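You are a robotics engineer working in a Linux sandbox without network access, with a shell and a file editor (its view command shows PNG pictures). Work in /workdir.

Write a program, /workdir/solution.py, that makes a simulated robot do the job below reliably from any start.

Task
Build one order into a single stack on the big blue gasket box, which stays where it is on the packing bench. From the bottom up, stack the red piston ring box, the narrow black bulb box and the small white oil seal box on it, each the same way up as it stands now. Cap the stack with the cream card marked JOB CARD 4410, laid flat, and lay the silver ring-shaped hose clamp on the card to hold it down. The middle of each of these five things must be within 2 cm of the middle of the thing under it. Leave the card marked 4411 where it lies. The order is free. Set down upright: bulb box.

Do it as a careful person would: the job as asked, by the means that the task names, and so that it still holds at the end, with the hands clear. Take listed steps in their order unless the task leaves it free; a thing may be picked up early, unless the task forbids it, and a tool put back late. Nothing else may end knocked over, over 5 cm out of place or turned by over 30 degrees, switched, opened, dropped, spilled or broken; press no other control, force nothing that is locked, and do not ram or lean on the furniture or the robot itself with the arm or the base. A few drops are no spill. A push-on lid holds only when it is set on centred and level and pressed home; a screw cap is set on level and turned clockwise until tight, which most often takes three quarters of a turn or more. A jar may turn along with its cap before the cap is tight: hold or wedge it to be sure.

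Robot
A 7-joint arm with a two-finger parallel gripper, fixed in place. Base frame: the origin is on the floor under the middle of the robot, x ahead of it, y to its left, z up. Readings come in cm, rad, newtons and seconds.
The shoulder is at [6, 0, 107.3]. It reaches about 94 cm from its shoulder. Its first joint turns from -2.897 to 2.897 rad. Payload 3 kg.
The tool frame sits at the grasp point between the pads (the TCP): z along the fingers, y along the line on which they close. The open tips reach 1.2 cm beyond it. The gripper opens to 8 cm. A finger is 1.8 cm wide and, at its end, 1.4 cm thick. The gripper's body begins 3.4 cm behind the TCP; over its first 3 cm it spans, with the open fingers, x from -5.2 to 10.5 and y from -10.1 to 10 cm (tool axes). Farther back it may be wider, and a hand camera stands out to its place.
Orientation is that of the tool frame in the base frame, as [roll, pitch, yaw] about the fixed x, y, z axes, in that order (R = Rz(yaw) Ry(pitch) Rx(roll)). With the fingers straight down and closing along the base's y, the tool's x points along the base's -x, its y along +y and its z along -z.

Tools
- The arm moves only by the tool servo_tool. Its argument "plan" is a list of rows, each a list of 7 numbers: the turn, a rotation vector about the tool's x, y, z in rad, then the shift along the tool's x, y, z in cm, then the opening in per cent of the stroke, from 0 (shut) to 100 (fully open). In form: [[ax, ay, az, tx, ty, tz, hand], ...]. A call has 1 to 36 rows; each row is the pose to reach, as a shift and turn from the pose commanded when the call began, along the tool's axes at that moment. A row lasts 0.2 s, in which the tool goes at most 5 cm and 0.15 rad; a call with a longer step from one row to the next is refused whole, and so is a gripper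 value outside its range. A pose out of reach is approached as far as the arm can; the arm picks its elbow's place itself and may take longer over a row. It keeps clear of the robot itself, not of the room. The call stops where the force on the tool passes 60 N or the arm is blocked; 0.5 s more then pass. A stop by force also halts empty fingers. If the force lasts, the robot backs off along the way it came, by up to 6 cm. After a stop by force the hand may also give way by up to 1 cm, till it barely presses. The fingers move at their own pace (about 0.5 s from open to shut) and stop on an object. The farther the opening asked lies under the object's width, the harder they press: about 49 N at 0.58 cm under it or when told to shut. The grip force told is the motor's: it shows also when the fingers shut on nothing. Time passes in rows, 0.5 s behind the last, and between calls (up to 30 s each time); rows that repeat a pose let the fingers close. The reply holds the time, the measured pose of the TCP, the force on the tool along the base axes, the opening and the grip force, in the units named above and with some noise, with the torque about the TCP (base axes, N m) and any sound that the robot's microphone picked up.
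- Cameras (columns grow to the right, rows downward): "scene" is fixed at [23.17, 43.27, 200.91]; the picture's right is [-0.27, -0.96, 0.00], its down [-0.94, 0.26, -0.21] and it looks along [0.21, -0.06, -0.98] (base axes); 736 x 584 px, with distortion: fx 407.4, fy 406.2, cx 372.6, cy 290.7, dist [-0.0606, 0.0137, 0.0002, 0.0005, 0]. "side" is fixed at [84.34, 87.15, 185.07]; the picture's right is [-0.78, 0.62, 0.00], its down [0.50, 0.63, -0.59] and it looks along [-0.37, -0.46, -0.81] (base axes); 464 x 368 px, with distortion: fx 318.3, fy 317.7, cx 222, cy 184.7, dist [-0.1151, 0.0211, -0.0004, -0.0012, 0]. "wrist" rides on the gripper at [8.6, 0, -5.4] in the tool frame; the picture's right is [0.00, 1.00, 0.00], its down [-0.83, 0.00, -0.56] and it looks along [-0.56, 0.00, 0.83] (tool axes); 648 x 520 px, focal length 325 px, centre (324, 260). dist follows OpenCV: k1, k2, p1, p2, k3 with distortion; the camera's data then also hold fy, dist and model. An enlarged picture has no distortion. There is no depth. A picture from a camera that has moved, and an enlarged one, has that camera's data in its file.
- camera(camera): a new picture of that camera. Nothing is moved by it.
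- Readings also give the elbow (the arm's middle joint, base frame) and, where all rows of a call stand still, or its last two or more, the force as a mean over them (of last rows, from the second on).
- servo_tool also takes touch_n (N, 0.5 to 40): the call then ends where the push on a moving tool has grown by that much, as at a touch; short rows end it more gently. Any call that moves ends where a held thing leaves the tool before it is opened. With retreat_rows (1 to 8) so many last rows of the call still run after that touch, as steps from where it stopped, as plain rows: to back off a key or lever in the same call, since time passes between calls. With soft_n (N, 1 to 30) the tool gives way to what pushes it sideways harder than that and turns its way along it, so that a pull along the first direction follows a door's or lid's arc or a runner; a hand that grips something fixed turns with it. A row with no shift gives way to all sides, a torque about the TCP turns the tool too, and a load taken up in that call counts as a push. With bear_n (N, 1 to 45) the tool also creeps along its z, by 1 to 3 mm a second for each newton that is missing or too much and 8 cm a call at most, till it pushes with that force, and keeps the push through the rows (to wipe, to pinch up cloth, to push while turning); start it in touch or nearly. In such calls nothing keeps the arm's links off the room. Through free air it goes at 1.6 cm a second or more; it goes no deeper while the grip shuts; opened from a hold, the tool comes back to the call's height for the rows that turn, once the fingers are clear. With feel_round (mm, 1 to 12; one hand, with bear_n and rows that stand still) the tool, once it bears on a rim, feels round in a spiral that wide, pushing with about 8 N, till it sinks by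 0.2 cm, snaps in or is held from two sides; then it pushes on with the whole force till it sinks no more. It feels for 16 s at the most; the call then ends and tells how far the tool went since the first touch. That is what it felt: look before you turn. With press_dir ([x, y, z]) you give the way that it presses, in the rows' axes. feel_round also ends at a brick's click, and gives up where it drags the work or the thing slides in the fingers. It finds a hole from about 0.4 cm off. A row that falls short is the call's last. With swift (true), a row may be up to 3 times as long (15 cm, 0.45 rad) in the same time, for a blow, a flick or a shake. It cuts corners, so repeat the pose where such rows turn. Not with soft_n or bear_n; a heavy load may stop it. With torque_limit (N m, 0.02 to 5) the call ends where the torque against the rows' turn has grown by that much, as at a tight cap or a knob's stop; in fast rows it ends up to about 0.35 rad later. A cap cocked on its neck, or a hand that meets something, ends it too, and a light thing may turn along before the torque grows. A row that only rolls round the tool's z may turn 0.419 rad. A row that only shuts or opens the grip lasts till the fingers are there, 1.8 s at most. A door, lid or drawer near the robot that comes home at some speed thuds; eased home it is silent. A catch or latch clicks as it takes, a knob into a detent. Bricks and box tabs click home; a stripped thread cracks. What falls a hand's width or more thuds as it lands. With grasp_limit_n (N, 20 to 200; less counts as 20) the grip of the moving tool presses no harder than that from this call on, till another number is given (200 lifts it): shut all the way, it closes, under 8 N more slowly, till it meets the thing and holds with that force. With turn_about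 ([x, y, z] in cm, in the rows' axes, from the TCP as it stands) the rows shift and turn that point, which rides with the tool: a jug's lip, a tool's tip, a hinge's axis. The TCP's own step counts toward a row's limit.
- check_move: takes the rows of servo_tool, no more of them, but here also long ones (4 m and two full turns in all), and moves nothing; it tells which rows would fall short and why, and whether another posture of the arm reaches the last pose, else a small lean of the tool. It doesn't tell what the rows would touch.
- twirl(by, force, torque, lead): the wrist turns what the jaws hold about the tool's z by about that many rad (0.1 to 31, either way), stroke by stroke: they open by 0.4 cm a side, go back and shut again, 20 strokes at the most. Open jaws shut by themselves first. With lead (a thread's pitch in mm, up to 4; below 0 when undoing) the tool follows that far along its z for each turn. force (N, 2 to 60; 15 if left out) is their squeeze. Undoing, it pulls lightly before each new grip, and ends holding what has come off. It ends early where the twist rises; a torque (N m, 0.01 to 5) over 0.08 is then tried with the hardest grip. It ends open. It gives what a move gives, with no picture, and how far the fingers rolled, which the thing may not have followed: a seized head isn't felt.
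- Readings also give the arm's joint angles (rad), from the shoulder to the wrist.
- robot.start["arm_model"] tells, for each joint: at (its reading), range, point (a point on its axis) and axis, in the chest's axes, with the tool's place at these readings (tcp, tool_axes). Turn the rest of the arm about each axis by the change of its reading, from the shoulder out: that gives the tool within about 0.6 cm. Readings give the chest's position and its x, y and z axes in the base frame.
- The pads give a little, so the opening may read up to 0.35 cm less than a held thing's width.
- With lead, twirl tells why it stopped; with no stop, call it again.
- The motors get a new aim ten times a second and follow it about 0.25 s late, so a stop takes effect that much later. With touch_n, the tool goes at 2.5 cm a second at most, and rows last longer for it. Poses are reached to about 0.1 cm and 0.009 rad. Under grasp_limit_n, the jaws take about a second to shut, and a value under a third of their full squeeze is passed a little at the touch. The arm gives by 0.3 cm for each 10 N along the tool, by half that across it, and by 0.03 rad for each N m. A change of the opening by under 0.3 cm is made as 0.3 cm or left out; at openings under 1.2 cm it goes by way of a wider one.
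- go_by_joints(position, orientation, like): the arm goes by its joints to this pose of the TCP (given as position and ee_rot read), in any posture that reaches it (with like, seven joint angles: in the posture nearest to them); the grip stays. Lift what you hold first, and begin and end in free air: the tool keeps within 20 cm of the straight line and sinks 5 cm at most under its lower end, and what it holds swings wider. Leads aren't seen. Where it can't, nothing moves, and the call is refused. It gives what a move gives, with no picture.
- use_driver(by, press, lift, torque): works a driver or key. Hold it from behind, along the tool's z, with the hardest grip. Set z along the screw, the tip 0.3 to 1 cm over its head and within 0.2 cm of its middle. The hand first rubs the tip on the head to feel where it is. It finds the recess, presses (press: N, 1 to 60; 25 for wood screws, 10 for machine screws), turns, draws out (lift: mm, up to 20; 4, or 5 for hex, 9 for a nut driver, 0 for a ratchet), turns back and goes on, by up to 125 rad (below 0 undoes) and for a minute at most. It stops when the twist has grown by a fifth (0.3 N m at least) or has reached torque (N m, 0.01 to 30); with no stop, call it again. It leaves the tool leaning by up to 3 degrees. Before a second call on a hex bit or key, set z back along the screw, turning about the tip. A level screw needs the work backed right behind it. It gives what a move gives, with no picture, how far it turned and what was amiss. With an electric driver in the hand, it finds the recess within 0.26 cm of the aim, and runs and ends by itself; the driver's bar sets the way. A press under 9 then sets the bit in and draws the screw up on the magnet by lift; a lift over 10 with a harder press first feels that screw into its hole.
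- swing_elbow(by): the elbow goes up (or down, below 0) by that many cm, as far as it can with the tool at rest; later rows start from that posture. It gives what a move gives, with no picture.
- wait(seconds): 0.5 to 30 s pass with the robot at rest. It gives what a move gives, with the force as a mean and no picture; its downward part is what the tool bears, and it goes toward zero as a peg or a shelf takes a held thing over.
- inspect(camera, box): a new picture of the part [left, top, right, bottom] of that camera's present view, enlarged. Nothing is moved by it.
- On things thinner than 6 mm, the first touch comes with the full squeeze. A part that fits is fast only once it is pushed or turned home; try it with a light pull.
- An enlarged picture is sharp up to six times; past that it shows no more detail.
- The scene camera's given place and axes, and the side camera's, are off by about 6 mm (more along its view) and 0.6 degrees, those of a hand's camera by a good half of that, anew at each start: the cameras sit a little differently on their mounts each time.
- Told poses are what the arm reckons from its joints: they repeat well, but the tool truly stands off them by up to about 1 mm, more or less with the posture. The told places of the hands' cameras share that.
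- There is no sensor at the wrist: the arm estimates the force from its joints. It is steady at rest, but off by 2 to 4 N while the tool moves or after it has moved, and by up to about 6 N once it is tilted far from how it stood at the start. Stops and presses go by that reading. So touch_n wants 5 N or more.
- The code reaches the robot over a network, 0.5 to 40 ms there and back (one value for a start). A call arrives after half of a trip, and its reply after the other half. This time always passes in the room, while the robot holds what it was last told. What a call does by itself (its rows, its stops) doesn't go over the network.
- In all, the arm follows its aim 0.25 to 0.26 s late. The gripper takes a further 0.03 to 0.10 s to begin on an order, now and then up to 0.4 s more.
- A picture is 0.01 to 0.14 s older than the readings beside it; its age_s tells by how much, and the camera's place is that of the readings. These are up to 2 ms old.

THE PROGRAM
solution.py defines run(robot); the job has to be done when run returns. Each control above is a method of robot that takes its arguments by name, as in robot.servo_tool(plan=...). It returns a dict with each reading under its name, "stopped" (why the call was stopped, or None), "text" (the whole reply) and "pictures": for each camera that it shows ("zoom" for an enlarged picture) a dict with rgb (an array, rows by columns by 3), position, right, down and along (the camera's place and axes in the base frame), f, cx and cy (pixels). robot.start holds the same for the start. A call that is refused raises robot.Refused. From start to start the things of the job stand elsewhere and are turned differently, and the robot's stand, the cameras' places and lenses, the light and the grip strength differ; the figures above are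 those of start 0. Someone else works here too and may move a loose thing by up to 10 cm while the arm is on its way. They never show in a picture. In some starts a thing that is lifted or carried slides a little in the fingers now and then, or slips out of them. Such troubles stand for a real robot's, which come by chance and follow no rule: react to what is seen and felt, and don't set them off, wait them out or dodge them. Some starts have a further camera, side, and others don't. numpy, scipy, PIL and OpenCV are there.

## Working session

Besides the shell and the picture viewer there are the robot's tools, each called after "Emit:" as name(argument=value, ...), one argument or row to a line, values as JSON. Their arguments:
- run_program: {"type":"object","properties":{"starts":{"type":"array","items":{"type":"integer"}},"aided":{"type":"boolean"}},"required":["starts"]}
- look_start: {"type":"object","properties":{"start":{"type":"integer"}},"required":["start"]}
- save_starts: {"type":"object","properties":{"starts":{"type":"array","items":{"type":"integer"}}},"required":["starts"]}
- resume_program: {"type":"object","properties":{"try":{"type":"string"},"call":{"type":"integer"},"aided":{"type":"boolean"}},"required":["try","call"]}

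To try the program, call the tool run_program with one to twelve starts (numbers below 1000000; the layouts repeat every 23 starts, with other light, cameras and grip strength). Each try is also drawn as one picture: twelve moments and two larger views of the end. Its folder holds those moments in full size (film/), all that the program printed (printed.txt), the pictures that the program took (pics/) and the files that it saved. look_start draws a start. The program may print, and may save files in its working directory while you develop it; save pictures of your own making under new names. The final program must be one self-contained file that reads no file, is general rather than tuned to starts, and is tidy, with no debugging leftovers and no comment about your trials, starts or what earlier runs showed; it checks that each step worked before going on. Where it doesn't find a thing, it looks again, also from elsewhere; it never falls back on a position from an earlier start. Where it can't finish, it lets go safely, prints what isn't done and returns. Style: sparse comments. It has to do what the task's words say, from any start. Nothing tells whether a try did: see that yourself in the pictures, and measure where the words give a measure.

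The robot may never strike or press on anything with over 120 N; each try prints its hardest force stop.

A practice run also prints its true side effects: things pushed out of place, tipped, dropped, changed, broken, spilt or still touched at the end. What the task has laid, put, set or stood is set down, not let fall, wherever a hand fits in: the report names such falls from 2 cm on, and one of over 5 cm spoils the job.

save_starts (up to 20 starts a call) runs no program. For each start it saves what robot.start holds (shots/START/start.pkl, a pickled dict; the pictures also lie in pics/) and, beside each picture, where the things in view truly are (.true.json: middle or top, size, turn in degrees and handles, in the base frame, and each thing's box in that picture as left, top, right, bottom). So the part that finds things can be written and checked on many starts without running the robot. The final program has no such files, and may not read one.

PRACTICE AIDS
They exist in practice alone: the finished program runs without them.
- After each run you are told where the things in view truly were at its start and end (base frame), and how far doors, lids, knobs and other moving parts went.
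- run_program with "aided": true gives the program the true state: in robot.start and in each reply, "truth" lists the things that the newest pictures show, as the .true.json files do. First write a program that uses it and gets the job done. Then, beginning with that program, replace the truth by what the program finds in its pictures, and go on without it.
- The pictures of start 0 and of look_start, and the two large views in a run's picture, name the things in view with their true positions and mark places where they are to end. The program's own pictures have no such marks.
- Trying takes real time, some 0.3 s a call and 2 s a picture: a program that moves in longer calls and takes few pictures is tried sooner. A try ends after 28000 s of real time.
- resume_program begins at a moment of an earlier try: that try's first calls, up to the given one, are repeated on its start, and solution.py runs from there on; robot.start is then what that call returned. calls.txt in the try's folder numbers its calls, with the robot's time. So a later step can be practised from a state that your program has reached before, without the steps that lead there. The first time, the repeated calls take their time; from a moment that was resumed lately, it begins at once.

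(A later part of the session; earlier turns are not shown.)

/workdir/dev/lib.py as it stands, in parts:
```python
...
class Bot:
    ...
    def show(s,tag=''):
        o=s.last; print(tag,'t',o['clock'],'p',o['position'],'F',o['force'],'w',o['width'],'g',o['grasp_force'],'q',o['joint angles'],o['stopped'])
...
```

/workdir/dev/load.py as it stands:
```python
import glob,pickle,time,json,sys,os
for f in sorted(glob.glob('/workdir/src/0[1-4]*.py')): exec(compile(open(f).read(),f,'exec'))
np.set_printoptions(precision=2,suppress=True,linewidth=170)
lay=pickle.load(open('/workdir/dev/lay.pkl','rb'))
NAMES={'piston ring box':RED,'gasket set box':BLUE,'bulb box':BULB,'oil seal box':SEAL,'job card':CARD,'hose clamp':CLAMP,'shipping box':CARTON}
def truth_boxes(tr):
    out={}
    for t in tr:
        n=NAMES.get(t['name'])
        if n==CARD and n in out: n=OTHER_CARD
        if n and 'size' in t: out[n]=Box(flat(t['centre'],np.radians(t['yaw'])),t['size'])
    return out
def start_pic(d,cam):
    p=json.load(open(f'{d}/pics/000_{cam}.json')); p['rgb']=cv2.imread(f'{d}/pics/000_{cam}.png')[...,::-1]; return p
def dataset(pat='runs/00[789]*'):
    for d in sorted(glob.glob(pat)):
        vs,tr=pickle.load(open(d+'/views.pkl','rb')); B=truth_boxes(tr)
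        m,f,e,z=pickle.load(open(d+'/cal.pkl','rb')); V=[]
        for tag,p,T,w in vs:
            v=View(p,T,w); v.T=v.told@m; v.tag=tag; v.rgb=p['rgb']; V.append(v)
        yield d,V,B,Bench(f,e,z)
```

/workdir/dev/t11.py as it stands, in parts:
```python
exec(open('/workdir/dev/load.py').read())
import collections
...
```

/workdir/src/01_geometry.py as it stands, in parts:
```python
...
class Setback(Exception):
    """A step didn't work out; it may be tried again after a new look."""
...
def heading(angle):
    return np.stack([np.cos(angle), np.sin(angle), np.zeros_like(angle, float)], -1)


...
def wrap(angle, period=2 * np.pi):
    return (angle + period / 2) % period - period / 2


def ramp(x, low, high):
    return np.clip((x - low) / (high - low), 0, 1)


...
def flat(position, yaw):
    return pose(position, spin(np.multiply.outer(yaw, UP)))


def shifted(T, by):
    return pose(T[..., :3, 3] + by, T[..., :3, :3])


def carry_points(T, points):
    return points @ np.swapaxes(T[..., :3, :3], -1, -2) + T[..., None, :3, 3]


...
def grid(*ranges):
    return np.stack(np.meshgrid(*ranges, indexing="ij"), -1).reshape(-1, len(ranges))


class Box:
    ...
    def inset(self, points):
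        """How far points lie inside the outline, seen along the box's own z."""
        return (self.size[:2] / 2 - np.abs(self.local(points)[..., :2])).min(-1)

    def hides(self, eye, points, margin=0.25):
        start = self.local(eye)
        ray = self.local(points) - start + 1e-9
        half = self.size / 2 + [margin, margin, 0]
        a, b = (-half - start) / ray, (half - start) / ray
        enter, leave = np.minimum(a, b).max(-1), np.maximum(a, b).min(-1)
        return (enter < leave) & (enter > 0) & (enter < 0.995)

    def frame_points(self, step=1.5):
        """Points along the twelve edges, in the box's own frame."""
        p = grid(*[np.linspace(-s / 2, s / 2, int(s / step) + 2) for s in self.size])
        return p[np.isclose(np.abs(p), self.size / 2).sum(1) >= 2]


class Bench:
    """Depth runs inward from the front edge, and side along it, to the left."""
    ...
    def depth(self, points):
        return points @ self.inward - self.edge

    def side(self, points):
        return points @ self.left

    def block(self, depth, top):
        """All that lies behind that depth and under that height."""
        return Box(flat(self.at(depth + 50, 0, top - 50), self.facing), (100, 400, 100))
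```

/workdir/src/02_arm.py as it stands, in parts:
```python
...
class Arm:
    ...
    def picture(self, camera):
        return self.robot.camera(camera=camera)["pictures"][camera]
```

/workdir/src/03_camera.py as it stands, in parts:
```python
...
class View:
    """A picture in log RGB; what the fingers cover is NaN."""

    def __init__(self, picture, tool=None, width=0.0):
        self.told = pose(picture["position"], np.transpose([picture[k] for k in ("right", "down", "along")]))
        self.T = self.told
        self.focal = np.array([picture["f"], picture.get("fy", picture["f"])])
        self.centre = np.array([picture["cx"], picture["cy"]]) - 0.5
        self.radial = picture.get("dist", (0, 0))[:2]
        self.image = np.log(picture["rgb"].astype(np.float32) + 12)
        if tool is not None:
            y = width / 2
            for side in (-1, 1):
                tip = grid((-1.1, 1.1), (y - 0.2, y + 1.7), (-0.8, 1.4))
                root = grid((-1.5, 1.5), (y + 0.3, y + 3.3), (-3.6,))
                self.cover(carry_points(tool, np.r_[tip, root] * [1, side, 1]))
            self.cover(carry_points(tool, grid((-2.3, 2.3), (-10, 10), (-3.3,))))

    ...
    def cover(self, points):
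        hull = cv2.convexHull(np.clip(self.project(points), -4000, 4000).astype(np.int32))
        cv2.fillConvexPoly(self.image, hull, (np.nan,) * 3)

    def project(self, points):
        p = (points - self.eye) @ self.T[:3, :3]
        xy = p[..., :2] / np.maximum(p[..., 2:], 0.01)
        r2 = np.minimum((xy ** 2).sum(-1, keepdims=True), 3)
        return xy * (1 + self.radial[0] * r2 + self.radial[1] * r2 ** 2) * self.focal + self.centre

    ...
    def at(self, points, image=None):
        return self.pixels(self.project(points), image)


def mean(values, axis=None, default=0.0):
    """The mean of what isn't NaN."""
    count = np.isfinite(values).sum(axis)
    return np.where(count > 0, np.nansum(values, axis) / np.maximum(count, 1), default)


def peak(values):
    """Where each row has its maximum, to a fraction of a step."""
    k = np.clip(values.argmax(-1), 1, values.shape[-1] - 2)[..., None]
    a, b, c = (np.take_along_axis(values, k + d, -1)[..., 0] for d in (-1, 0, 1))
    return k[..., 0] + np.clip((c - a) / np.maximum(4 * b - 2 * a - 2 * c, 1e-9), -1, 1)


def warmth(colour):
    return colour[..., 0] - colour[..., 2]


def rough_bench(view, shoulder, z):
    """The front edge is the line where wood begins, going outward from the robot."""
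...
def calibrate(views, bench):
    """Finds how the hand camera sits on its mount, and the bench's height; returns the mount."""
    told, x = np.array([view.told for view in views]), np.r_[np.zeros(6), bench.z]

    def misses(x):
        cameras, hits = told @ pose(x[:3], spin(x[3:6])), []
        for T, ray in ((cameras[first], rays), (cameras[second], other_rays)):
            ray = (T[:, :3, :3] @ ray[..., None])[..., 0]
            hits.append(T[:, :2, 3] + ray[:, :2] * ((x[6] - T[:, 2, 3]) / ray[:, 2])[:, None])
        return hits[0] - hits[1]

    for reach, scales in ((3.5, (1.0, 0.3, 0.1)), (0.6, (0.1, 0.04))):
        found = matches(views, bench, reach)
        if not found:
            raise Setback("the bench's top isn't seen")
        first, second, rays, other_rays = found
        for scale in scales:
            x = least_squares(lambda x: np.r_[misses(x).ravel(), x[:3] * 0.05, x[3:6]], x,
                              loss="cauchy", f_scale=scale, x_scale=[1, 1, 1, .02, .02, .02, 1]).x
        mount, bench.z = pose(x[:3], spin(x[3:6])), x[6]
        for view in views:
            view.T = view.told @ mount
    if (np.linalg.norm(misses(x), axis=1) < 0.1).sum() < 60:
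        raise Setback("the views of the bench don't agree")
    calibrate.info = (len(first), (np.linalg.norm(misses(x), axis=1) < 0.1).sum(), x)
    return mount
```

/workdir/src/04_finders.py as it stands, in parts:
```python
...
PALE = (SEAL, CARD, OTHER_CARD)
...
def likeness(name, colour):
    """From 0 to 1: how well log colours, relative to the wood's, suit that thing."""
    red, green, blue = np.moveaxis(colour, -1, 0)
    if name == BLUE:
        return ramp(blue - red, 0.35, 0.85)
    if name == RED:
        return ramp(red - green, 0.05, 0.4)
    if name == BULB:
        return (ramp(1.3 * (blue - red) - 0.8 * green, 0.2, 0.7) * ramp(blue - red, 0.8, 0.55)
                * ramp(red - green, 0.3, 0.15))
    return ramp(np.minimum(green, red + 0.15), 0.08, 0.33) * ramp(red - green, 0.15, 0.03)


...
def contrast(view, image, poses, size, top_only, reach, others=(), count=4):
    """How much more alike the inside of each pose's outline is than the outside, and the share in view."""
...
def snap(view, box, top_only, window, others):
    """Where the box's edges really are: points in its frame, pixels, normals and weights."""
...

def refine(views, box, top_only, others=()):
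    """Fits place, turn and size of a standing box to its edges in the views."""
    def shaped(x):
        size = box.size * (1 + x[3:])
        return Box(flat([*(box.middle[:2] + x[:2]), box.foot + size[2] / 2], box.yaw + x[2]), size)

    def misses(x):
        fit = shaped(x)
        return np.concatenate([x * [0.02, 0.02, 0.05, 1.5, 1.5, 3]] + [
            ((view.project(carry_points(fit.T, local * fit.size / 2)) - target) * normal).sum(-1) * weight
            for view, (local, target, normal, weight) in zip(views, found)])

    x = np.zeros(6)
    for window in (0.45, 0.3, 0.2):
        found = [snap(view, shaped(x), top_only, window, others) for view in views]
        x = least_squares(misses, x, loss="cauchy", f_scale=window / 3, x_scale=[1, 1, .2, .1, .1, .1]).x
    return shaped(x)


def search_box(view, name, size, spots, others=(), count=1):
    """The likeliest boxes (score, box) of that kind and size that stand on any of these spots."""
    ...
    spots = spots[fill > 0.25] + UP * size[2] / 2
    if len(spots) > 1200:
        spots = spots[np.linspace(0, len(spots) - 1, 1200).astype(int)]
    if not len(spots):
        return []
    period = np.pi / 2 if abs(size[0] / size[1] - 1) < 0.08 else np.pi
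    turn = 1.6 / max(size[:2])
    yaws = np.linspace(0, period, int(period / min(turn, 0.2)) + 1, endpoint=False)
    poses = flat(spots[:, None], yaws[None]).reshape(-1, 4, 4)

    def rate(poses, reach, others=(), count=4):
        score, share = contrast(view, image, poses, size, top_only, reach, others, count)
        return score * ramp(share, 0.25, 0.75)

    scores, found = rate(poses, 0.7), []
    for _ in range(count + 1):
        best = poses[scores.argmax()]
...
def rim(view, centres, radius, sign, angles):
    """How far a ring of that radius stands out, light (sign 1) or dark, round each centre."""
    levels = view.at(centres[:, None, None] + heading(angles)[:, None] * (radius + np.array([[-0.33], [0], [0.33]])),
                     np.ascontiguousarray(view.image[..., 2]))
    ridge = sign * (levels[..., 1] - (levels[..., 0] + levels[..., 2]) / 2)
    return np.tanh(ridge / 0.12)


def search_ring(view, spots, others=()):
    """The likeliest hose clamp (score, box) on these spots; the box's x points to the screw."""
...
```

```bash
cd /workdir && sed -i 's/flat(spots\[:, None\], yaws\[None\])/flat(spots[:, None], yaws)/' src/04_finders.py && time python -W ignore dev/t11.py | tail -70
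```

```text
start47 0 cal hose clamp FALSE 0.41 18.0 -5.0 e 10.5 in 0.29
start47 2 cal hose clamp FALSE 0.44 15.0 -35.0 e 38.4 in 0.00
start47 4 survey hose clamp sc 0.97 e 0.08 a 114.0 [3.9 3.9 1.2] in 0.86
start47 6 piston ring box hose clamp FALSE 0.65 25.0 -0.0 e 2.3 in 0.57
start48 9 bulb box oil seal box FALSE 0.50 14.0 13.0 e 38.7 in 0.00
start48 5 survey hose clamp FALSE 0.35 31.0 -104.0 e 94.5 in 0.00
start48 6 piston ring box hose clamp FALSE 0.40 2.0 -52.0 e 44.4 in 0.00
start48 9 bulb box hose clamp FALSE 0.51 17.0 21.0 e 31.1 in 0.46
start49 10 hose clamp bulb box sc 0.37 e 0.61 a 0.6 [5.14 4.16 5.73] in 1.00
start49 11 job card bulb box sc 0.33 e 0.21 a 0.7 [4.88 3.93 7.94] in 1.00
start49 2 cal oil seal box FALSE 0.99 16.0 -3.0 e 26.5 in 0.88
start49 3 survey oil seal box FALSE 0.51 16.0 19.0 e 48.6 in 0.50
start49 9 bulb box oil seal box sc 0.91 e 0.33 a 0.3 [7.15 7.11 3.  ] in 0.88
start49 10 hose clamp oil seal box FALSE 0.52 16.0 13.0 e 42.0 in 0.04
start49 5 survey hose clamp FALSE 0.39 30.0 -101.0 e 93.3 in 0.00
start49 6 piston ring box hose clamp FALSE 0.36 26.0 -80.0 e 71.9 in 0.00
start50 7 gasket set box bulb box FALSE 0.39 14.0 -56.0 e 44.2 in 0.00
start50 2 cal job card 4410 FALSE 0.35 16.0 -5.0 e 4.7 in 0.43
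start50 0 cal hose clamp FALSE 0.44 17.0 3.0 e 16.1 in 0.07
start50 2 cal hose clamp FALSE 0.44 17.0 -4.0 e 15.7 in 0.50
start50 5 survey hose clamp FALSE 0.37 33.0 -100.0 e 103.0 in 0.00
start50 9 bulb box hose clamp FALSE 0.40 17.0 -4.0 e 15.9 in 0.00
start50 11 job card hose clamp FALSE 0.42 17.0 21.0 e 27.0 in 0.07
start51 4 survey oil seal box sc 0.86 e 0.38 a 0.3 [7.09 7.68 3.  ] in 1.00
start51 9 bulb box oil seal box FALSE 0.45 15.0 14.0 e 37.2 in 0.27
start51 0 cal job card 4410 FALSE 0.41 13.0 -3.0 e 3.7 in 0.48
start51 5 survey hose clamp FALSE 0.41 32.0 -100.0 e 95.6 in 0.00
start51 6 piston ring box hose clamp FALSE 0.42 5.0 -57.0 e 55.8 in 0.00
start51 9 bulb box hose clamp FALSE 0.43 17.0 21.0 e 26.5 in 0.00
start52 5 survey piston ring box sc 0.91 e 0.30 a 0.1 [9.99 9.68 3.  ] in 0.94
start52 5 survey hose clamp FALSE 0.39 33.0 -100.0 e 81.1 in 0.00
start53 5 survey hose clamp FALSE 0.37 32.0 -100.0 e 85.7 in 0.00
start53 6 piston ring box hose clamp FALSE 0.37 32.0 -101.0 e 86.2 in 0.00
start53 9 bulb box hose clamp FALSE 0.44 17.0 4.0 e 19.5 in 0.25
start54 10 hose clamp bulb box sc 0.55 e 0.58 a 0.2 [4.98 4.07 6.82] in 1.00
start54 0 cal oil seal box FALSE 0.46 16.0 -5.0 e 11.5 in 0.42
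start54 9 bulb box oil seal box FALSE 0.95 17.0 -4.0 e 12.3 in 1.00
start54 9 bulb box oil seal box MISSED
start54 5 survey hose clamp FALSE 0.40 33.0 -100.0 e 87.6 in 0.00
start55 0 cal oil seal box FALSE 0.64 17.0 -5.0 e 18.4 in 0.58
start55 9 bulb box oil seal box FALSE 0.50 18.0 12.0 e 35.3 in 0.06
start55 0 cal hose clamp FALSE 0.48 19.0 -5.0 e 14.7 in 0.00
start55 8 oil seal box hose clamp FALSE 0.48 19.0 3.0 e 12.3 in 0.00
start55 11 job card hose clamp FALSE 0.47 19.0 21.0 e 21.5 in 0.00
start56 1 cal oil seal box sc 0.77 e 0.38 a 0.5 [7.06 7.32 3.  ] in 1.00
start56 6 piston ring box oil seal box sc 0.33 e 0.15 a 0.4 [7.1  6.96 3.  ] in 1.00
start56 7 gasket set box oil seal box sc 0.77 e 0.34 a 0.5 [7.05 7.24 3.  ] in 1.00
start56 9 bulb box oil seal box sc 0.94 e 0.34 a 0.4 [7.03 7.34 3.  ] in 1.00
start56 10 hose clamp oil seal box FALSE 0.47 17.0 3.0 e 25.2 in 0.46
start56 0 cal hose clamp FALSE 0.45 18.0 3.0 e 9.1 in 0.29
start56 2 cal hose clamp FALSE 0.44 19.0 -4.0 e 13.5 in 0.00
start56 11 job card hose clamp FALSE 0.43 19.0 21.0 e 16.8 in 0.50
start57 5 survey gasket box sc 0.36 e 0.05 a 0.5 [19.94 13.76  3.5 ] in 0.95
start57 8 oil seal box gasket box sc 0.38 e 0.10 a 0.4 [19.97 13.81  3.55] in 0.87
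start57 9 bulb box gasket box sc 0.29 e 0.03 a 0.1 [19.89 13.9   3.51] in 1.00
start57 5 survey piston ring box sc 0.72 e 0.36 a 0.0 [10.02  9.42  2.98] in 1.00
start57 7 gasket set box bulb box FALSE 0.45 10.0 -48.0 e 27.6 in 0.00
start57 11 job card bulb box sc 0.30 e 0.61 a 89.7 [4.55 3.78 7.94] in 1.00
start57 9 bulb box oil seal box FALSE 0.48 19.0 11.0 e 33.2 in 0.31
start57 0 cal hose clamp FALSE 0.43 20.0 -5.0 e 8.2 in 0.14
start57 6 piston ring box hose clamp FALSE 0.45 1.0 -70.0 e 68.5 in 0.00
start57 7 gasket set box hose clamp FALSE 0.45 1.0 -39.0 e 38.8 in 0.00
start57 8 oil seal box hose clamp FALSE 0.48 21.0 3.0 e 9.9 in 0.00
start57 9 bulb box hose clamp FALSE 0.44 21.0 3.0 e 10.1 in 0.11
gasket box 61 score [0.29 0.54 0.77 0.94 0.98] err [0.03 0.04 0.09 0.18 0.24] ang [0.01 0.06 0.29 0.46 0.56] size [1. 1. 1.] [0.   0.01 0.01] false [0.   0.   0.06 0.13 0.33] t 0.14
piston ring box 36 score [0.47 0.5  0.73 0.89 0.91] err [0.01 0.03 0.12 0.25 0.36] ang [0.01 0.07 0.24 0.45 0.69] size [1. 1. 1.] [0.02 0.03 0.01] false [0.   0.03 0.07 0.09 0.13] t 0.04
bulb box 78 score [0.3  0.46 0.66 0.87 0.94] err [0.01 0.04 0.11 0.23 0.61] ang [ 0.01  0.07  0.34  0.63 89.72] size [0.98 0.96 1.  ] [0.02 0.02 0.04] false [0.   0.07 0.16 0.25 0.45] t 0.08
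oil seal box 98 score [0.33 0.71 0.89 0.96 0.99] err [0.01 0.04 0.12 0.27 0.38] ang [0.01 0.11 0.34 0.54 0.96] size [1.01 1.01 1.  ] [0.01 0.02 0.  ] false [0.   0.   0.11 0.64 0.99] t 0.03
job card 4410 71 score [0.63 0.89 0.96 0.99 1.  ] err [0.02 0.04 0.11 0.2  0.24] ang [0.   0.02 0.21 0.52 0.6 ] size [1.01 1.01 1.  ] [0. 0. 0.] false [0.   0.   0.05 0.18 0.41] t 0.06
hose clamp 88 score [0.89 0.98 1.   1.   1.  ] err [0.01 0.02 0.09 0.2  0.27] ang [  0.   1.   7.  11. 114.] size [1. 1. 1.] [0. 0. 0.] false [0.   0.29 0.36 0.46 0.65] t 0.12
real	1m18.360s
user	1m16.945s
sys	0m2.540s
```

```bash
cd /workdir && cat > dev/t12.py <<'EOF'
exec(open('/workdir/dev/load.py').read())
W=np.full((6*250,4*480,3),255,np.uint8)
col={BLUE:(200,80,0),RED:(0,0,220),BULB:(0,0,0),SEAL:(150,150,150),CARD:(0,170,170),OTHER_CARD:(0,110,110),CLAMP:(0,160,0),CARTON:(30,90,150)}
for l in range(23):
    az,e,tr=lay[l]; B=truth_boxes(tr if isinstance(tr,list) else list(tr.values())); a=B[CARD].yaw+np.pi/2
    b=Bench(a,B[CARD].middle@heading(a)-16.6,88); sh=np.array([6,0,107.]); s0=b.side(sh); sc=b.side(B[CARD].middle)
    im=W[l//4*250:l//4*250+250,l%4*480:l%4*480+480]
    P=lambda p:np.c_[240-(b.side(p)-s0)*3.2,200-b.depth(p)*3.2].astype(np.int32)
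    B[CARTON]=Box(flat(b.at(38.5,sc-33),a),SIZES[CARTON]); B[OTHER_CARD]=Box(shifted(B[CARD].T,b.left*17),B[CARD].size); B['t']=Box(flat(b.at(31,sc-74.7),a),(14,13.5,3))
    for n,x in B.items(): cv2.polylines(im,[P(carry_points(x.T,np.array([[1,1,0],[1,-1,0],[-1,-1,0],[-1,1,0]])*x.size/2))],True,col.get(n,(90,90,90)),2)
    cv2.line(im,(0,200),(480,200),(0,0,0)); cv2.circle(im,tuple(P(sh[None])[0].tolist()),256,(200,200,200)); cv2.putText(im,f'{l} edge {-b.depth(sh):.0f}',(5,235),0,.6,(0,0,0),1)
cv2.imwrite('v/a.png',W)
EOF
python dev/t12.py
```

```text
(no output)
```

View /workdir/v/a.png

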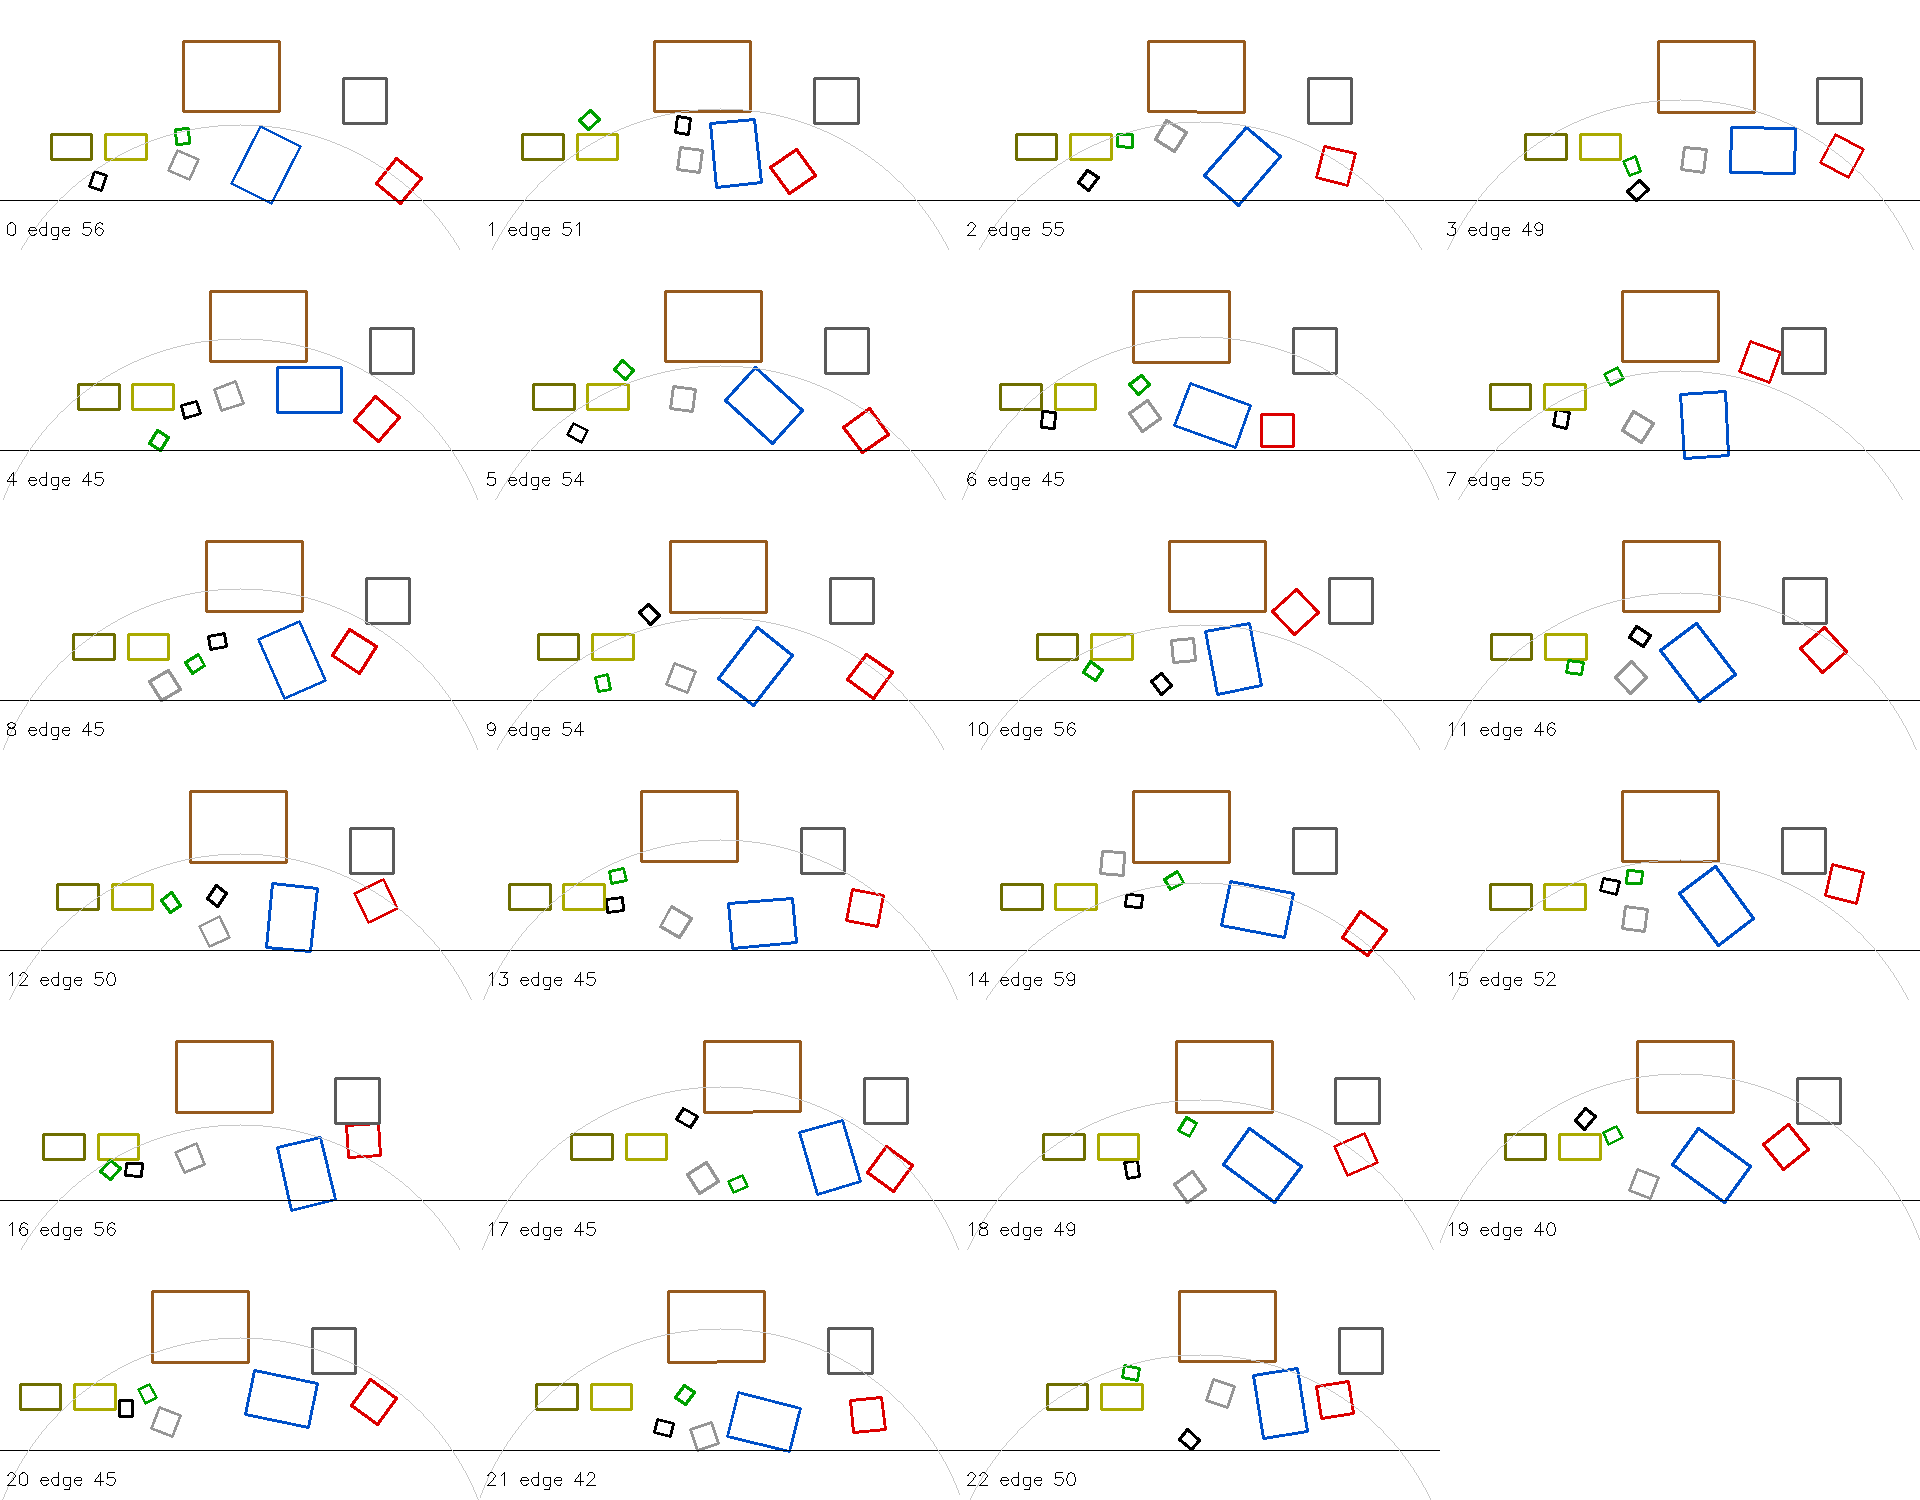

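```bash
cd /workdir && python - <<'EOF'
s=open('src/04_finders.py').read()
s=s.replace("ramp(blue - red, 0.35, 0.85)","ramp(blue - red, 0.3, 0.7)")
s+='''

def ends_in_nought(view, card):
    """Above 0 where the card's heading ends in a glyph that is hollow, and below where it is a stroke."""
    x, y = np.arange(-0.49, 0.49, 0.004), np.arange(0.2, 0.47, 0.01)
    face = grid(y, x, (0,))[:, [1, 0, 2]].reshape(len(y), len(x), 3) * card.size
    bands = [view.at(carry_points(card.T, face * [way, way, 1])).mean(-1) for way in (1, -1)]
    if not np.isfinite(bands).all():
        return 0.0
    ink = max((np.percentile(band, 85) - band for band in bands), key=lambda ink: np.maximum(ink, 0).sum())
    rows = np.convolve(ink.mean(1), np.ones(9), "same")
    line = ink[max(rows.argmax() - 2, 0):rows.argmax() + 3].mean(0)
    profile = ink[max(rows.argmax() - 7, 0):rows.argmax() + 8].mean(0)
    end = np.nonzero(profile[:-6] > 0.45 * np.percentile(profile, 80))[0].max()
    return (min(line[end - 4:end].max(), line[end - 14:end - 9].max()) - line[end - 8:end - 5].mean()) / line.max()


def fit_edge(views, bench):
    """Corrects the bench's front edge from views that look down past it."""
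    depths, points = np.arange(-4.5, 4.5, 0.1), []
    for view in views:
        sides = bench.side(view.eye) + np.arange(-30, 30, 1.0)
        level = mean(warmth(view.at(bench.at(depths[:, None], sides[:, None, None] + [-0.3, 0, 0.3], -0.4))), -1, np.nan)
        steps = level[:, 4:] - level[:, :-4]
        seen = np.isfinite(steps).mean(1) > 0.6
        points += list(bench.at(depths[2] + 0.1 * peak(np.nan_to_num(steps[seen])), sides[seen]))
    if len(points) < 30:
        raise Setback("the bench's edge isn't seen")
    points, x = np.array(points), [bench.facing, bench.edge]
    for scale in (1.0, 0.3, 0.1):
        x = least_squares(lambda x: points @ heading(x[0]) - x[1], x, loss="cauchy", f_scale=scale).x
    bench.facing, bench.edge = x


def fit_carton(views, bench):
    """The open carton, by its light rim."""
    size = np.array(SIZES[CARTON])
    t = np.linspace(-0.48, 0.48, 12)[:, None]
    across = np.repeat([[-1, 0, 0], [1, 0, 0], [0, -1, 0], [0, 1, 0]], len(t), 0)
    local = (across / 2 + np.tile(t, (4, 1)) * across[:, [1, 0, 2]] + UP / 2) * size - 0.2 * across
    local = local[:, None] + across[:, None] * np.array([[-0.55], [0], [0.55]])
    images = [np.ascontiguousarray(view.image[..., 1]) for view in views]

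    def rate(x):
        poses = flat(bench.at(x[:, 0], x[:, 1], size[2] / 2 + x[:, 3]), bench.facing + x[:, 2])
        points = carry_points(poses, local.reshape(-1, 3))
        levels = np.array([view.at(points, image) for view, image in zip(views, images)]).reshape(len(views), len(x), -1, 3)
        return np.nansum(np.tanh((levels[..., 1] - np.maximum(levels[..., 0], levels[..., 2])) / 0.1).clip(0), (0, 2))

    middle = np.mean([bench.side(view.eye) for view in views])
    trials = grid(np.arange(30, 48, 0.35), middle + np.arange(-35, 35, 1.5), (-0.04, 0, 0.04), (0,))
    best = trials[rate(trials).argmax()]
    for steps in ((0.2, 0.25, 0.015, 0.3), (0.08, 0.1, 0.005, 0.1)):
        trials = best + grid(np.arange(-2, 3), np.arange(-8, 9), np.arange(-2, 3), np.arange(-2, 3)) * steps
        best = trials[rate(trials).argmax()]
    return Box(flat(bench.at(best[0], best[1], size[2] / 2 + best[3]), bench.facing + best[2]), size)


def fit_clutter(views, bench, known):
    """Low boxes round whatever else covers the front part of the bench."""
    cell = 0.5
    middle = np.mean([bench.side(view.eye) for view in views])
    depths, sides = np.arange(1, 34, cell), middle + np.arange(-80, 80, cell)
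    spots, greyness = bench.at(depths[:, None], sides), []
    for view in views:
        grey = warmth(view.wood - view.at(spots))
        for box in known:
            grey[box.hides(view.eye, spots, 0.8)] = np.nan
        greyness.append(grey)
    covered = (np.fmin.reduce(greyness) > 0.12).astype(np.uint8)
    covered = cv2.morphologyEx(covered, cv2.MORPH_OPEN, np.ones((7, 7)))
    return [Box(flat(bench.at(depths[r] + (h - 1) * cell / 2, sides[c] + (w - 1) * cell / 2, 2), bench.facing),
                (h * cell, w * cell, 4)) for c, r, w, h, _ in cv2.connectedComponentsWithStats(covered)[2][1:]]
'''
open('src/04_finders.py','w').write(s)
EOF
cat > dev/t13.py <<'EOF'
exec(open('/workdir/dev/load.py').read())
for d,V,B,b in dataset():
    if CARD in B and OTHER_CARD not in B: B[OTHER_CARD]=Box(shifted(B[CARD].T,b.left*17),B[CARD].size)
    for v in V:
        g=grid(np.arange(3,26,1.),np.arange(-70,70,1.)); v.wood=np.nanmedian(v.at(b.at(g[:,0],g[:,1])),0)
    fit_edge([v for v in V[:6] if b.depth(v.eye)>-3],b); t=time.time()
    c=fit_carton(V[:6],b); t=time.time()-t; sc=b.side(B[CARD].middle)
    tr=B.get(CARTON); B[CARTON]=c
    print(d[-7:],'card %.2f %.1f'%(b.depth(B[CARD].middle),np.degrees(wrap(B[CARD].yaw+np.pi/2-b.facing,np.pi))),'carton %.2f %.2f %.1f top %.2f'%(b.depth(c.middle)-11,b.side(c.middle)-sc,np.degrees(c.yaw-b.facing),c.top-b.z),tr and (c.middle-tr.middle),'%.1fs'%t,
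      [(round(b.depth(x.middle)-x.size[0]/2),round(b.side(x.middle)-sc-x.size[1]/2),round(b.side(x.middle)-sc+x.size[1]/2)) for x in fit_clutter(V[:6],b,B.values())])
    for n in (CARD,OTHER_CARD):
        r=[]
        for v in V:
            if np.isfinite(v.at(carry_points(B[n].T,B[n].frame_points()))).all() and not any(o.hides(v.eye,carry_points(B[n].T,B[n].frame_points())+.1*UP).any() for m,o in B.items() if m!=n):
                r.append(ends_in_nought(v,refine([v],B[n],True)))
        print('    ',n,np.array(r),end='')
    print()
EOF
python -W ignore dev/t13.py
```

```text
start14 card 15.96 0.5 carton 26.97 -33.12 -0.0 top 13.00 None 0.6s [(12, -3, 7), (12, 11, 24), (26, -82, -72), (32, -105, -102)]
     job card 4410 [0.58 0.63 0.74 0.74]     job card 4411 [ 0.01 -0.16 -0.11  0.  ]
start46 card 16.07 0.0 carton 26.93 -32.94 -0.3 top 13.00 None 0.5s [(12, -1, 7), (12, 11, 24), (16, 38, 42), (26, -82, -72), (29, -106, -102)]
     job card 4410 [0.59 0.88 0.81 0.87 0.87]     job card 4411 [ 0.01  0.04 -0.02  0.02]
start47 card 16.05 0.1 carton 26.93 -33.05 -0.3 top 13.00 None 0.6s [(12, -4, 7), (12, 11, 24), (26, -82, -72)]
     job card 4410 [0.54 0.71 0.58 0.79 0.83]     job card 4411 [ 0.1  -0.28 -0.33  0.03  0.01]
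start48 card 16.00 -0.3 carton 27.29 -34.45 0.0 top 12.50 None 0.5s [(8, 38, 44), (12, 2, 6), (12, 11, 23), (26, -82, -72)]
     job card 4410 [0.78 0.68 0.34 0.83 0.79 0.86]     job card 4411 [-0.03 -0.08  0.    0.06  0.05]
start49 card 15.95 -0.6 carton 26.93 -32.84 0.0 top 13.00 None 0.5s [(8, 39, 53), (12, -6, 7), (12, 11, 24), (26, -83, -69)]
     job card 4410 [0.72 0.7  0.86 0.74 0.87]     job card 4411 [-0.04  0.02]
start50 card 16.00 -0.5 carton 26.97 -33.05 -0.3 top 13.00 None 0.5s [(8, 38, 51), (12, -7, -2), (12, 10, 23), (26, -83, -69)]
     job card 4410 [0.36 0.57 0.6 ]     job card 4411 [-0.1  -0.01 -0.01]
start51 card 16.09 -0.3 carton 26.97 -33.02 -0.0 top 12.90 None 0.6s [(8, 38, 45), (12, 0, 6), (12, 10, 23), (25, -82, -72)]
     job card 4410 [ 0.43  0.36 -0.04  0.4   0.54]     job card 4411 [ 0.01 -0.21  0.03 -0.01 -0.01]
start52 card 15.98 0.0 carton 26.83 -32.98 0.0 top 13.00 None 0.5s [(12, -6, 7), (12, 11, 24), (25, -82, -72), (32, -105, -102)]
     job card 4410 [0.74 0.84 0.84]     job card 4411 [0.01]
start53 card 16.00 0.1 carton 26.93 -33.06 0.0 top 13.00 None 0.5s [(8, 38, 44), (12, 11, 24), (13, -6, 7), (24, -82, -68), (32, -106, -102)]
     job card 4410 [0.55]     job card 4411 [-0.05 -0.02 -0.02  0.02]
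start54 card 15.94 -0.0 carton 26.98 -33.28 0.0 top 12.90 None 0.6s [(8, 38, 50), (12, 10, 23), (25, -83, -72)]
     job card 4410 [0.37 0.55 0.7  0.61 0.7 ]     job card 4411 [-0.04 -0.05  0.  ]
start55 card 16.04 -0.3 carton 26.97 -32.89 0.0 top 13.00 None 0.5s [(8, 39, 43), (12, -6, 7), (12, 11, 24), (25, -82, -72), (30, -106, -102)]
     job card 4410 [0.48 0.74 0.66 0.82 0.8 ]     job card 4411 [-0.05  0.03  0.02]
start56 card 16.13 -0.3 carton 27.05 -33.11 -0.3 top 12.80 None 0.5s [(8, 38, 52), (12, 11, 23), (25, -83, -73)]
     job card 4410 [0.55 0.45 0.35 0.36 0.56 0.66 0.75 0.57]     job card 4411 [-0.17 -0.31 -0.2   0.04  0.01]
start57 card 15.96 -0.0 carton 26.97 -33.06 -0.3 top 13.00 None 0.5s [(8, 38, 44), (12, -2, 6), (12, 11, 23), (26, -82, -79)]
     job card 4410 [0.78 0.79]     job card 4411 [0.02 0.01 0.02]
```

```bash
cd /workdir && python - <<'EOF'
s=open('src/03_camera.py').read()
s=s.replace("def __init__(self, picture, tool=None, width=0.0):","def __init__(self, picture, tool=None, width=0.0, mount=np.eye(4)):")
s=s.replace("        self.T = self.told\n","        self.T, self.wood = self.told @ mount, None\n")
s=s.replace("    calibrate.info = (len(first), (np.linalg.norm(misses(x), axis=1) < 0.1).sum(), x)\n","")
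open('src/03_camera.py','w').write(s)
s=open('src/04_finders.py').read()
s=s.replace("for steps in ((0.2, 0.25, 0.015, 0.3), (0.08, 0.1, 0.005, 0.1)):","for steps in ((0.2, 0.3, 0.015, 0.3), (0.15, 0.3, 0.01, 0.2), (0.08, 0.1, 0.005, 0.1)):")
s=s.replace("grey[box.hides(view.eye, spots, 0.8)] = np.nan","grey[box.hides(view.eye, spots, 0.8) | (box.inset(spots) > -0.8)] = np.nan")
s=s.replace("(np.fmin.reduce(greyness) > 0.12)","(mean(np.clip(greyness, 0, 0.25), 0) > 0.13)")
s=s.replace("x * [0.02, 0.02, 0.05, 1.5, 1.5, 3]","x * [0.02, 0.02, 0.05, stiff, stiff, 20]")
s=s.replace("def refine(views, box, top_only, others=()):","def refine(views, box, top_only, others=(), stiff=20):")
s=s.replace("""        found = [snap(view, shaped(x), top_only, window, others) for view in views]
""","""        found = [snap(view, shaped(x), top_only, window, others) for view in views]
""")
s=s.replace('''    def misses(x):
        fit = shaped(x)
        return np.concatenate([x * [0.02, 0.02, 0.05, stiff, stiff, 20]] + [
            ((view.project(carry_points(fit.T, local * fit.size / 2)) - target) * normal).sum(-1) * weight
            for view, (local, target, normal, weight) in zip(views, found)])

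    x = np.zeros(6)
    for window in (0.45, 0.3, 0.2):
        found = [snap(view, shaped(x), top_only, window, others) for view in views]
        x = least_squares(misses, x, loss="cauchy", f_scale=window / 3, x_scale=[1, 1, .2, .1, .1, .1]).x
    return shaped(x)
''','''    def misses(x):
        fit = shaped(x)
        return np.concatenate([x[:3] * 0.03, np.repeat(x[3:], 20) * 2] + [
            ((view.project(carry_points(fit.T, local * fit.size / 2)) - target) * normal).sum(-1) * weight
            for view, (local, target, normal, weight) in found])

    x, rims = np.zeros(6 if resize else 3), {top_only, False}
    for window in (0.45, 0.3, 0.2):
        found = [(view, snap(view, shaped(x), top, window, others)) for view in views for top in rims]
        x = least_squares(misses, x, loss="cauchy", f_scale=window / 3, x_scale="jac").x
    return shaped(x)
''')
s=s.replace("others=(), stiff=20):","others=(), resize=False):").replace("size = box.size * (1 + x[3:])","size = box.size * (1 + x[3:] if resize else 1)")
s=s.replace("Fits place, turn and size of a standing box to its edges in the views.","Fits a level box to its edges in the views.")
open('src/04_finders.py','w').write(s)
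EOF
cat > src/05_scene.py <<'EOF'
# ---------------------------------------------------------------- what is known

class Scene:
    """The bench and the things on it, as last seen."""

    def __init__(self, arm, bench):
        self.arm, self.bench, self.mount = arm, bench, np.eye(4)
        self.boxes, self.clutter, self.wood = {}, [], None

    def others(self, name=None):
        return [box for other, box in self.boxes.items() if other != name]

    def room_for_arm(self):
        """The bench, and its back part, where fixtures stand."""
        return [self.bench.block(0, 0), self.bench.block(36, 20)]

    def obstacles(self, name=None):
        return self.room_for_arm() + self.others(name) + self.clutter

    def view(self, held=None):
        view = View(self.arm.picture("wrist"), self.arm.pose, self.arm.width, self.mount)
        if held is not None:
            view.cover(carry_points(held.T, held.frame_points(9) * (1 + 1.5 / held.size)))
        self.balance(view)
        return view

    def balance(self, view):
        """Takes the wood's colour in this picture as the reference for all others."""
        spots = self.bench.at(np.arange(1.5, 27)[:, None], self.bench.side(view.eye) + np.arange(-50.0, 50))
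        colours = view.at(spots)
        bare = np.isfinite(colours[..., 0])
        for box in self.others():
            bare &= ~box.hides(view.eye, spots, 1.5) & (box.inset(spots) < -1.5)
        if bare.sum() > 25:
            self.wood = np.median(colours[bare], 0)
        view.wood = mean(view.image, (0, 1)) if self.wood is None else self.wood

    def spots(self, name, size, around, radius, level=None):
        """Where near that point the thing could stand: on the bench or on another thing."""
        steps = np.arange(-radius, radius + 0.01, 0.25 if name == CLAMP else 0.6)
        points = grid(steps + around[0], steps + around[1], (self.bench.z,))
        depth = self.bench.depth(points)
        points, others = points[(depth > -1) & (depth < 42)], self.others(name)
        if level is not None:
            return points + UP * (level - self.bench.z)
        spots = np.concatenate([points] + [points[box.inset(points) > 0] + UP * (box.top - self.bench.z)
                                           for box in others if 1 < box.top - self.bench.z and box.size[2] < 10])
        for box in others:
            beside = (box.top > spots[:, 2] + (0.01 if name in PALE else 0.3)) & (box.foot < spots[:, 2] + size[2] - 0.3)
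            spots = spots[~beside | (box.inset(spots) < 1 - min(size[:2]) / 2)]
        return spots

    def rate(self, name, box, views):
        """How well the views bear the box out, and how much of it each shows."""
        marks = np.array([[contrast(view, likeness(name, view.image - view.wood).astype(np.float32), box.T[None],
                                    box.size, name in PALE, reach, self.others(name), 8)
                           for reach in (0.3, 0.9)] for view in views])[..., 0]
        scores, shares = marks[:, :, 0].mean(1), marks[:, 0, 1]
        weights = ramp(shares, 0.3, 0.9)
        return scores @ weights / max(weights.sum(), 0.6), shares

    def best(self, name, views, size, spots, read=False):
        """The thing as the views show it on one of these spots, or None."""
        others = self.others(name)
        if name == CLAMP:
            found = [item for view in views for item in search_ring(view, spots, others)]
            score, box = max(found, key=lambda item: item[0], default=(0, None))
            return box if score > 0.72 else None
        rated = []
        for _, box in [item for view in views for item in search_box(view, name, size, spots, others, 2 + read)]:
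            score, shares = self.rate(name, box, views)
            if score > (0.45 if name in PALE else 0.25):
                showing = [view for view, share in zip(views, shares) if share > 0.3]
                box = refine(showing, box, name in PALE, others, resize=len(showing) > 2)
                if read and name in (CARD, OTHER_CARD):
                    nought = mean(np.array([ends_in_nought(view, box) for view in showing]), default=0.2)
                    if nought < 0.15 if name == CARD else nought > 0.25:
                        continue
                rated.append((score, box))
        return max(rated, key=lambda item: item[0], default=(0, None))[1]

    def find(self, name, views, around, radius):
        """Searches for a thing; returns whether it was found."""
        size = self.boxes[name].size if name in self.boxes else SIZES[name]
        box = self.best(name, views, size, self.spots(name, size, around, radius), read=True)
        if box is not None:
            self.boxes[name] = box
        return box is not None

    def confirm(self, name, view):
        """Measures a thing anew; returns whether it is seen about where it was."""
        old = self.boxes[name]
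        box = self.best(name, [view], old.size, self.spots(name, old.size, old.middle, 1.8, old.foot))
        if box is not None:
            self.boxes[name] = box
        return box is not None

    def track(self, name, view):
        return self.confirm(name, view) or self.find(name, [view], self.boxes[name].middle, 14)

    def shown(self, name, view):
        """The share of the thing's top rim that the view should show."""
        box = self.boxes[name]
        points = box.frame_points()
        points = carry_points(box.T, points[points[:, 2] > 0]) + 0.05 * UP
        hidden = np.any([other.hides(view.eye, points) for other in self.others(name)], 0)
        return np.mean(np.isfinite(view.at(points)[:, 0]) & ~hidden)

    def refresh(self, view, but=None):
        for name in list(self.boxes):
            if name not in (but, CARTON) and self.shown(name, view) > 0.85:
                self.track(name, view)

    def measure(self, views):
        """Calibrates on the first views, and finds all that they show."""
        self.mount = calibrate(views, self.bench)
        fit_edge([view for view in views if self.bench.depth(view.eye) > -4], self.bench)
        self.boxes[CARTON] = fit_carton(views, self.bench)
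        middle = np.mean([view.eye for view in views], 0)
        for name in (BLUE, RED, CARD, OTHER_CARD, SEAL, BULB, CLAMP):
            for view in views:
                self.balance(view)
            self.find(name, views, middle, 80)
        self.clutter = fit_clutter(views, self.bench, self.others())

    def offset(self, name):
        """How far the thing is from the middle of what it belongs on."""
        box, under = self.boxes.get(name), self.boxes.get(STACK[STACK.index(name) - 1])
        if box is None or under is None or abs(box.foot - under.top) > 0.7:
            return np.inf
        return np.linalg.norm((box.middle - under.middle)[:2])
EOF
sed -i 's/        return 0.0\n    ink/XX/' src/04_finders.py && python - <<'EOF'
s=open('/workdir/src/04_finders.py').read()
s=s.replace("""    if not np.isfinite(bands).all():
        return 0.0""","""    if not np.isfinite(bands).all():
        return np.nan""")
open('/workdir/src/04_finders.py','w').write(s)
EOF
sed -i "s/0\[1-4\]/0[1-5]/" dev/load.py
cat > dev/t14.py <<'EOF'
exec(open('/workdir/dev/load.py').read())
for d in sorted(glob.glob('runs/00[78]*')):
    vs,tr=pickle.load(open(d+'/views.pkl','rb')); B=truth_boxes(tr)
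    b=rough_bench(View(start_pic(d,'scene')),np.array([6,0,107.3]),88.)
    V=[View(p,T,w) for tag,p,T,w in vs]; t=time.time()
    S=Scene(None,b); S.measure(V[:6]); t=time.time()-t
    def err(n):
        if n not in S.boxes: return 'MISSING'
        if n not in B: return '-'
        c=B[n].middle-(.4*B[n].T[:3,0] if n==CLAMP else 0)
        return '%.2f'%np.linalg.norm((S.boxes[n].middle-c)[:2])
    sc=b.side(B[CARD].middle)
    print(d[-7:],'%.1fs'%t,[err(n) for n in STACK+(OTHER_CARD,)],'carton %.1f'%(b.side(S.boxes[CARTON].middle)-sc),S.boxes[BULB].size,S.boxes[SEAL].size,[(round(b.depth(x.middle)-x.size[0]/2),round(b.side(x.middle)-sc-x.size[1]/2),round(b.side(x.middle)-sc+x.size[1]/2)) for x in S.clutter])
    w=[]
    for v in V[6:]:
        v.T=v.told@S.mount; S.balance(v); S.refresh(v); w.append([err(n) for n in STACK])
    print('      worst after refresh',[max(c) for c in zip(*w)])
EOF
time python -W ignore dev/t14.py
```

```text
start14 9.9s ['0.11', '0.05', '0.15', '0.12', '0.11', '0.20', '-'] carton -33.1 [4.92 3.85 7.91] [7.03 7.01 2.92] [(25, -83, -69), (31, -118, -107), (32, -105, -102)]
      worst after refresh ['0.13', '0.14', '0.18', '0.12', '0.11', '0.20']
start46 9.6s ['0.09', '0.10', '0.14', '0.13', '0.12', '0.03', '-'] carton -32.9 [5. 4. 8.] [6.99 6.99 2.96] [(16, 38, 42), (24, -82, -69), (28, -106, -102)]
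      worst after refresh ['0.09', '0.07', '0.15', '0.13', '0.13', '0.08']
start47 10.0s ['0.09', '0.06', '0.03', '0.03', '0.06', '0.02', '-'] carton -33.0 [4.91 3.86 7.88] [7.   7.04 2.92] [(24, -82, -69), (28, -106, -102)]
      worst after refresh ['0.09', '0.12', '0.12', '0.04', '0.08', '0.12']
start48 10.4s ['0.06', '0.04', '0.03', '0.07', '0.11', '0.05', '-'] carton -32.9 [5. 4. 8.] [7.01 7.   2.91] [(8, 38, 44), (24, -82, -69), (28, -107, -103)]
      worst after refresh ['0.08', '0.01', '0.10', '0.09', '0.13', '0.09']
start49 10.4s ['0.15', '0.08', '0.15', '0.12', '0.21', '0.30', '0.15'] carton -32.9 [4.95 3.9  7.89] [6.98 7.03 2.9 ] [(8, 39, 53), (25, -83, -69), (31, -104, -102)]
      worst after refresh ['0.15', '0.14', '0.19', '0.18', '0.21', '0.30']
start50 9.9s ['0.04', '0.06', '0.05', '0.07', '0.03', '0.13', '0.05'] carton -33.0 [4.9  3.91 7.98] [7.06 7.09 2.94] [(8, 38, 51), (25, -83, -69)]
      worst after refresh ['0.04', '0.07', '0.07', '0.09', '0.05', '0.13']
start51 10.1s ['0.09', '0.17', '0.10', '0.07', '0.09', '0.11', '-'] carton -33.0 [5. 4. 8.] [7.04 7.07 2.96] [(8, 38, 45), (24, -82, -69)]
      worst after refresh ['0.10', '0.12', '0.18', '0.07', '0.11', '0.13']
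start52 9.7s ['0.08', '0.19', '0.03', '0.06', '0.05', '0.06', '-'] carton -32.9 [5. 4. 8.] [7.01 7.01 2.88] [(24, -82, -69), (29, -106, -102)]
      worst after refresh ['0.08', '0.16', '0.05', '0.10', '0.07', '0.08']
start53 10.6s ['0.09', '0.07', '0.07', '0.08', '0.08', '0.09', '-'] carton -33.1 [5. 4. 8.] [7.02 7.04 2.95] [(8, 38, 44), (24, -82, -68), (29, -106, -102)]
      worst after refresh ['0.09', '0.17', '0.11', '0.09', '0.11', '0.14']
start54 9.8s ['0.08', '0.22', '0.16', '0.21', '0.19', '0.23', '-'] carton -33.2 [4.88 3.86 7.9 ] [7.04 7.04 2.97] [(8, 38, 50), (25, -83, -71)]
      worst after refresh ['0.13', '0.23', '0.26', '0.26', '0.22', '0.24']
start55 10.3s ['0.06', '0.06', '0.08', '0.04', '0.09', '0.03', '-'] carton -32.9 [4.86 3.85 7.92] [7.02 7.03 2.93] [(8, 39, 43), (24, -82, -69), (28, -107, -102)]
      worst after refresh ['0.08', '0.08', '0.15', '0.09', '0.16', '0.04']
start56 11.0s ['0.17', '0.19', '0.11', '0.19', '0.13', '0.14', '-'] carton -33.2 [4.88 3.81 8.02] [7.02 7.08 2.94] [(8, 38, 52), (25, -83, -69)]
      worst after refresh ['0.21', '0.20', '0.24', '0.31', '0.23', '0.17']
start57 10.3s ['0.05', '0.12', '0.08', '0.04', '0.07', '0.03', '-'] carton -33.1 [4.89 3.87 7.95] [7.04 7.03 2.94] [(8, 38, 44), (26, -82, -72), (32, -106, -102)]
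      worst after refresh ['0.05', '0.09', '0.09', '0.04', '0.07', '0.04']
real	2m28.743s
user	2m36.730s
sys	0m4.973s
```

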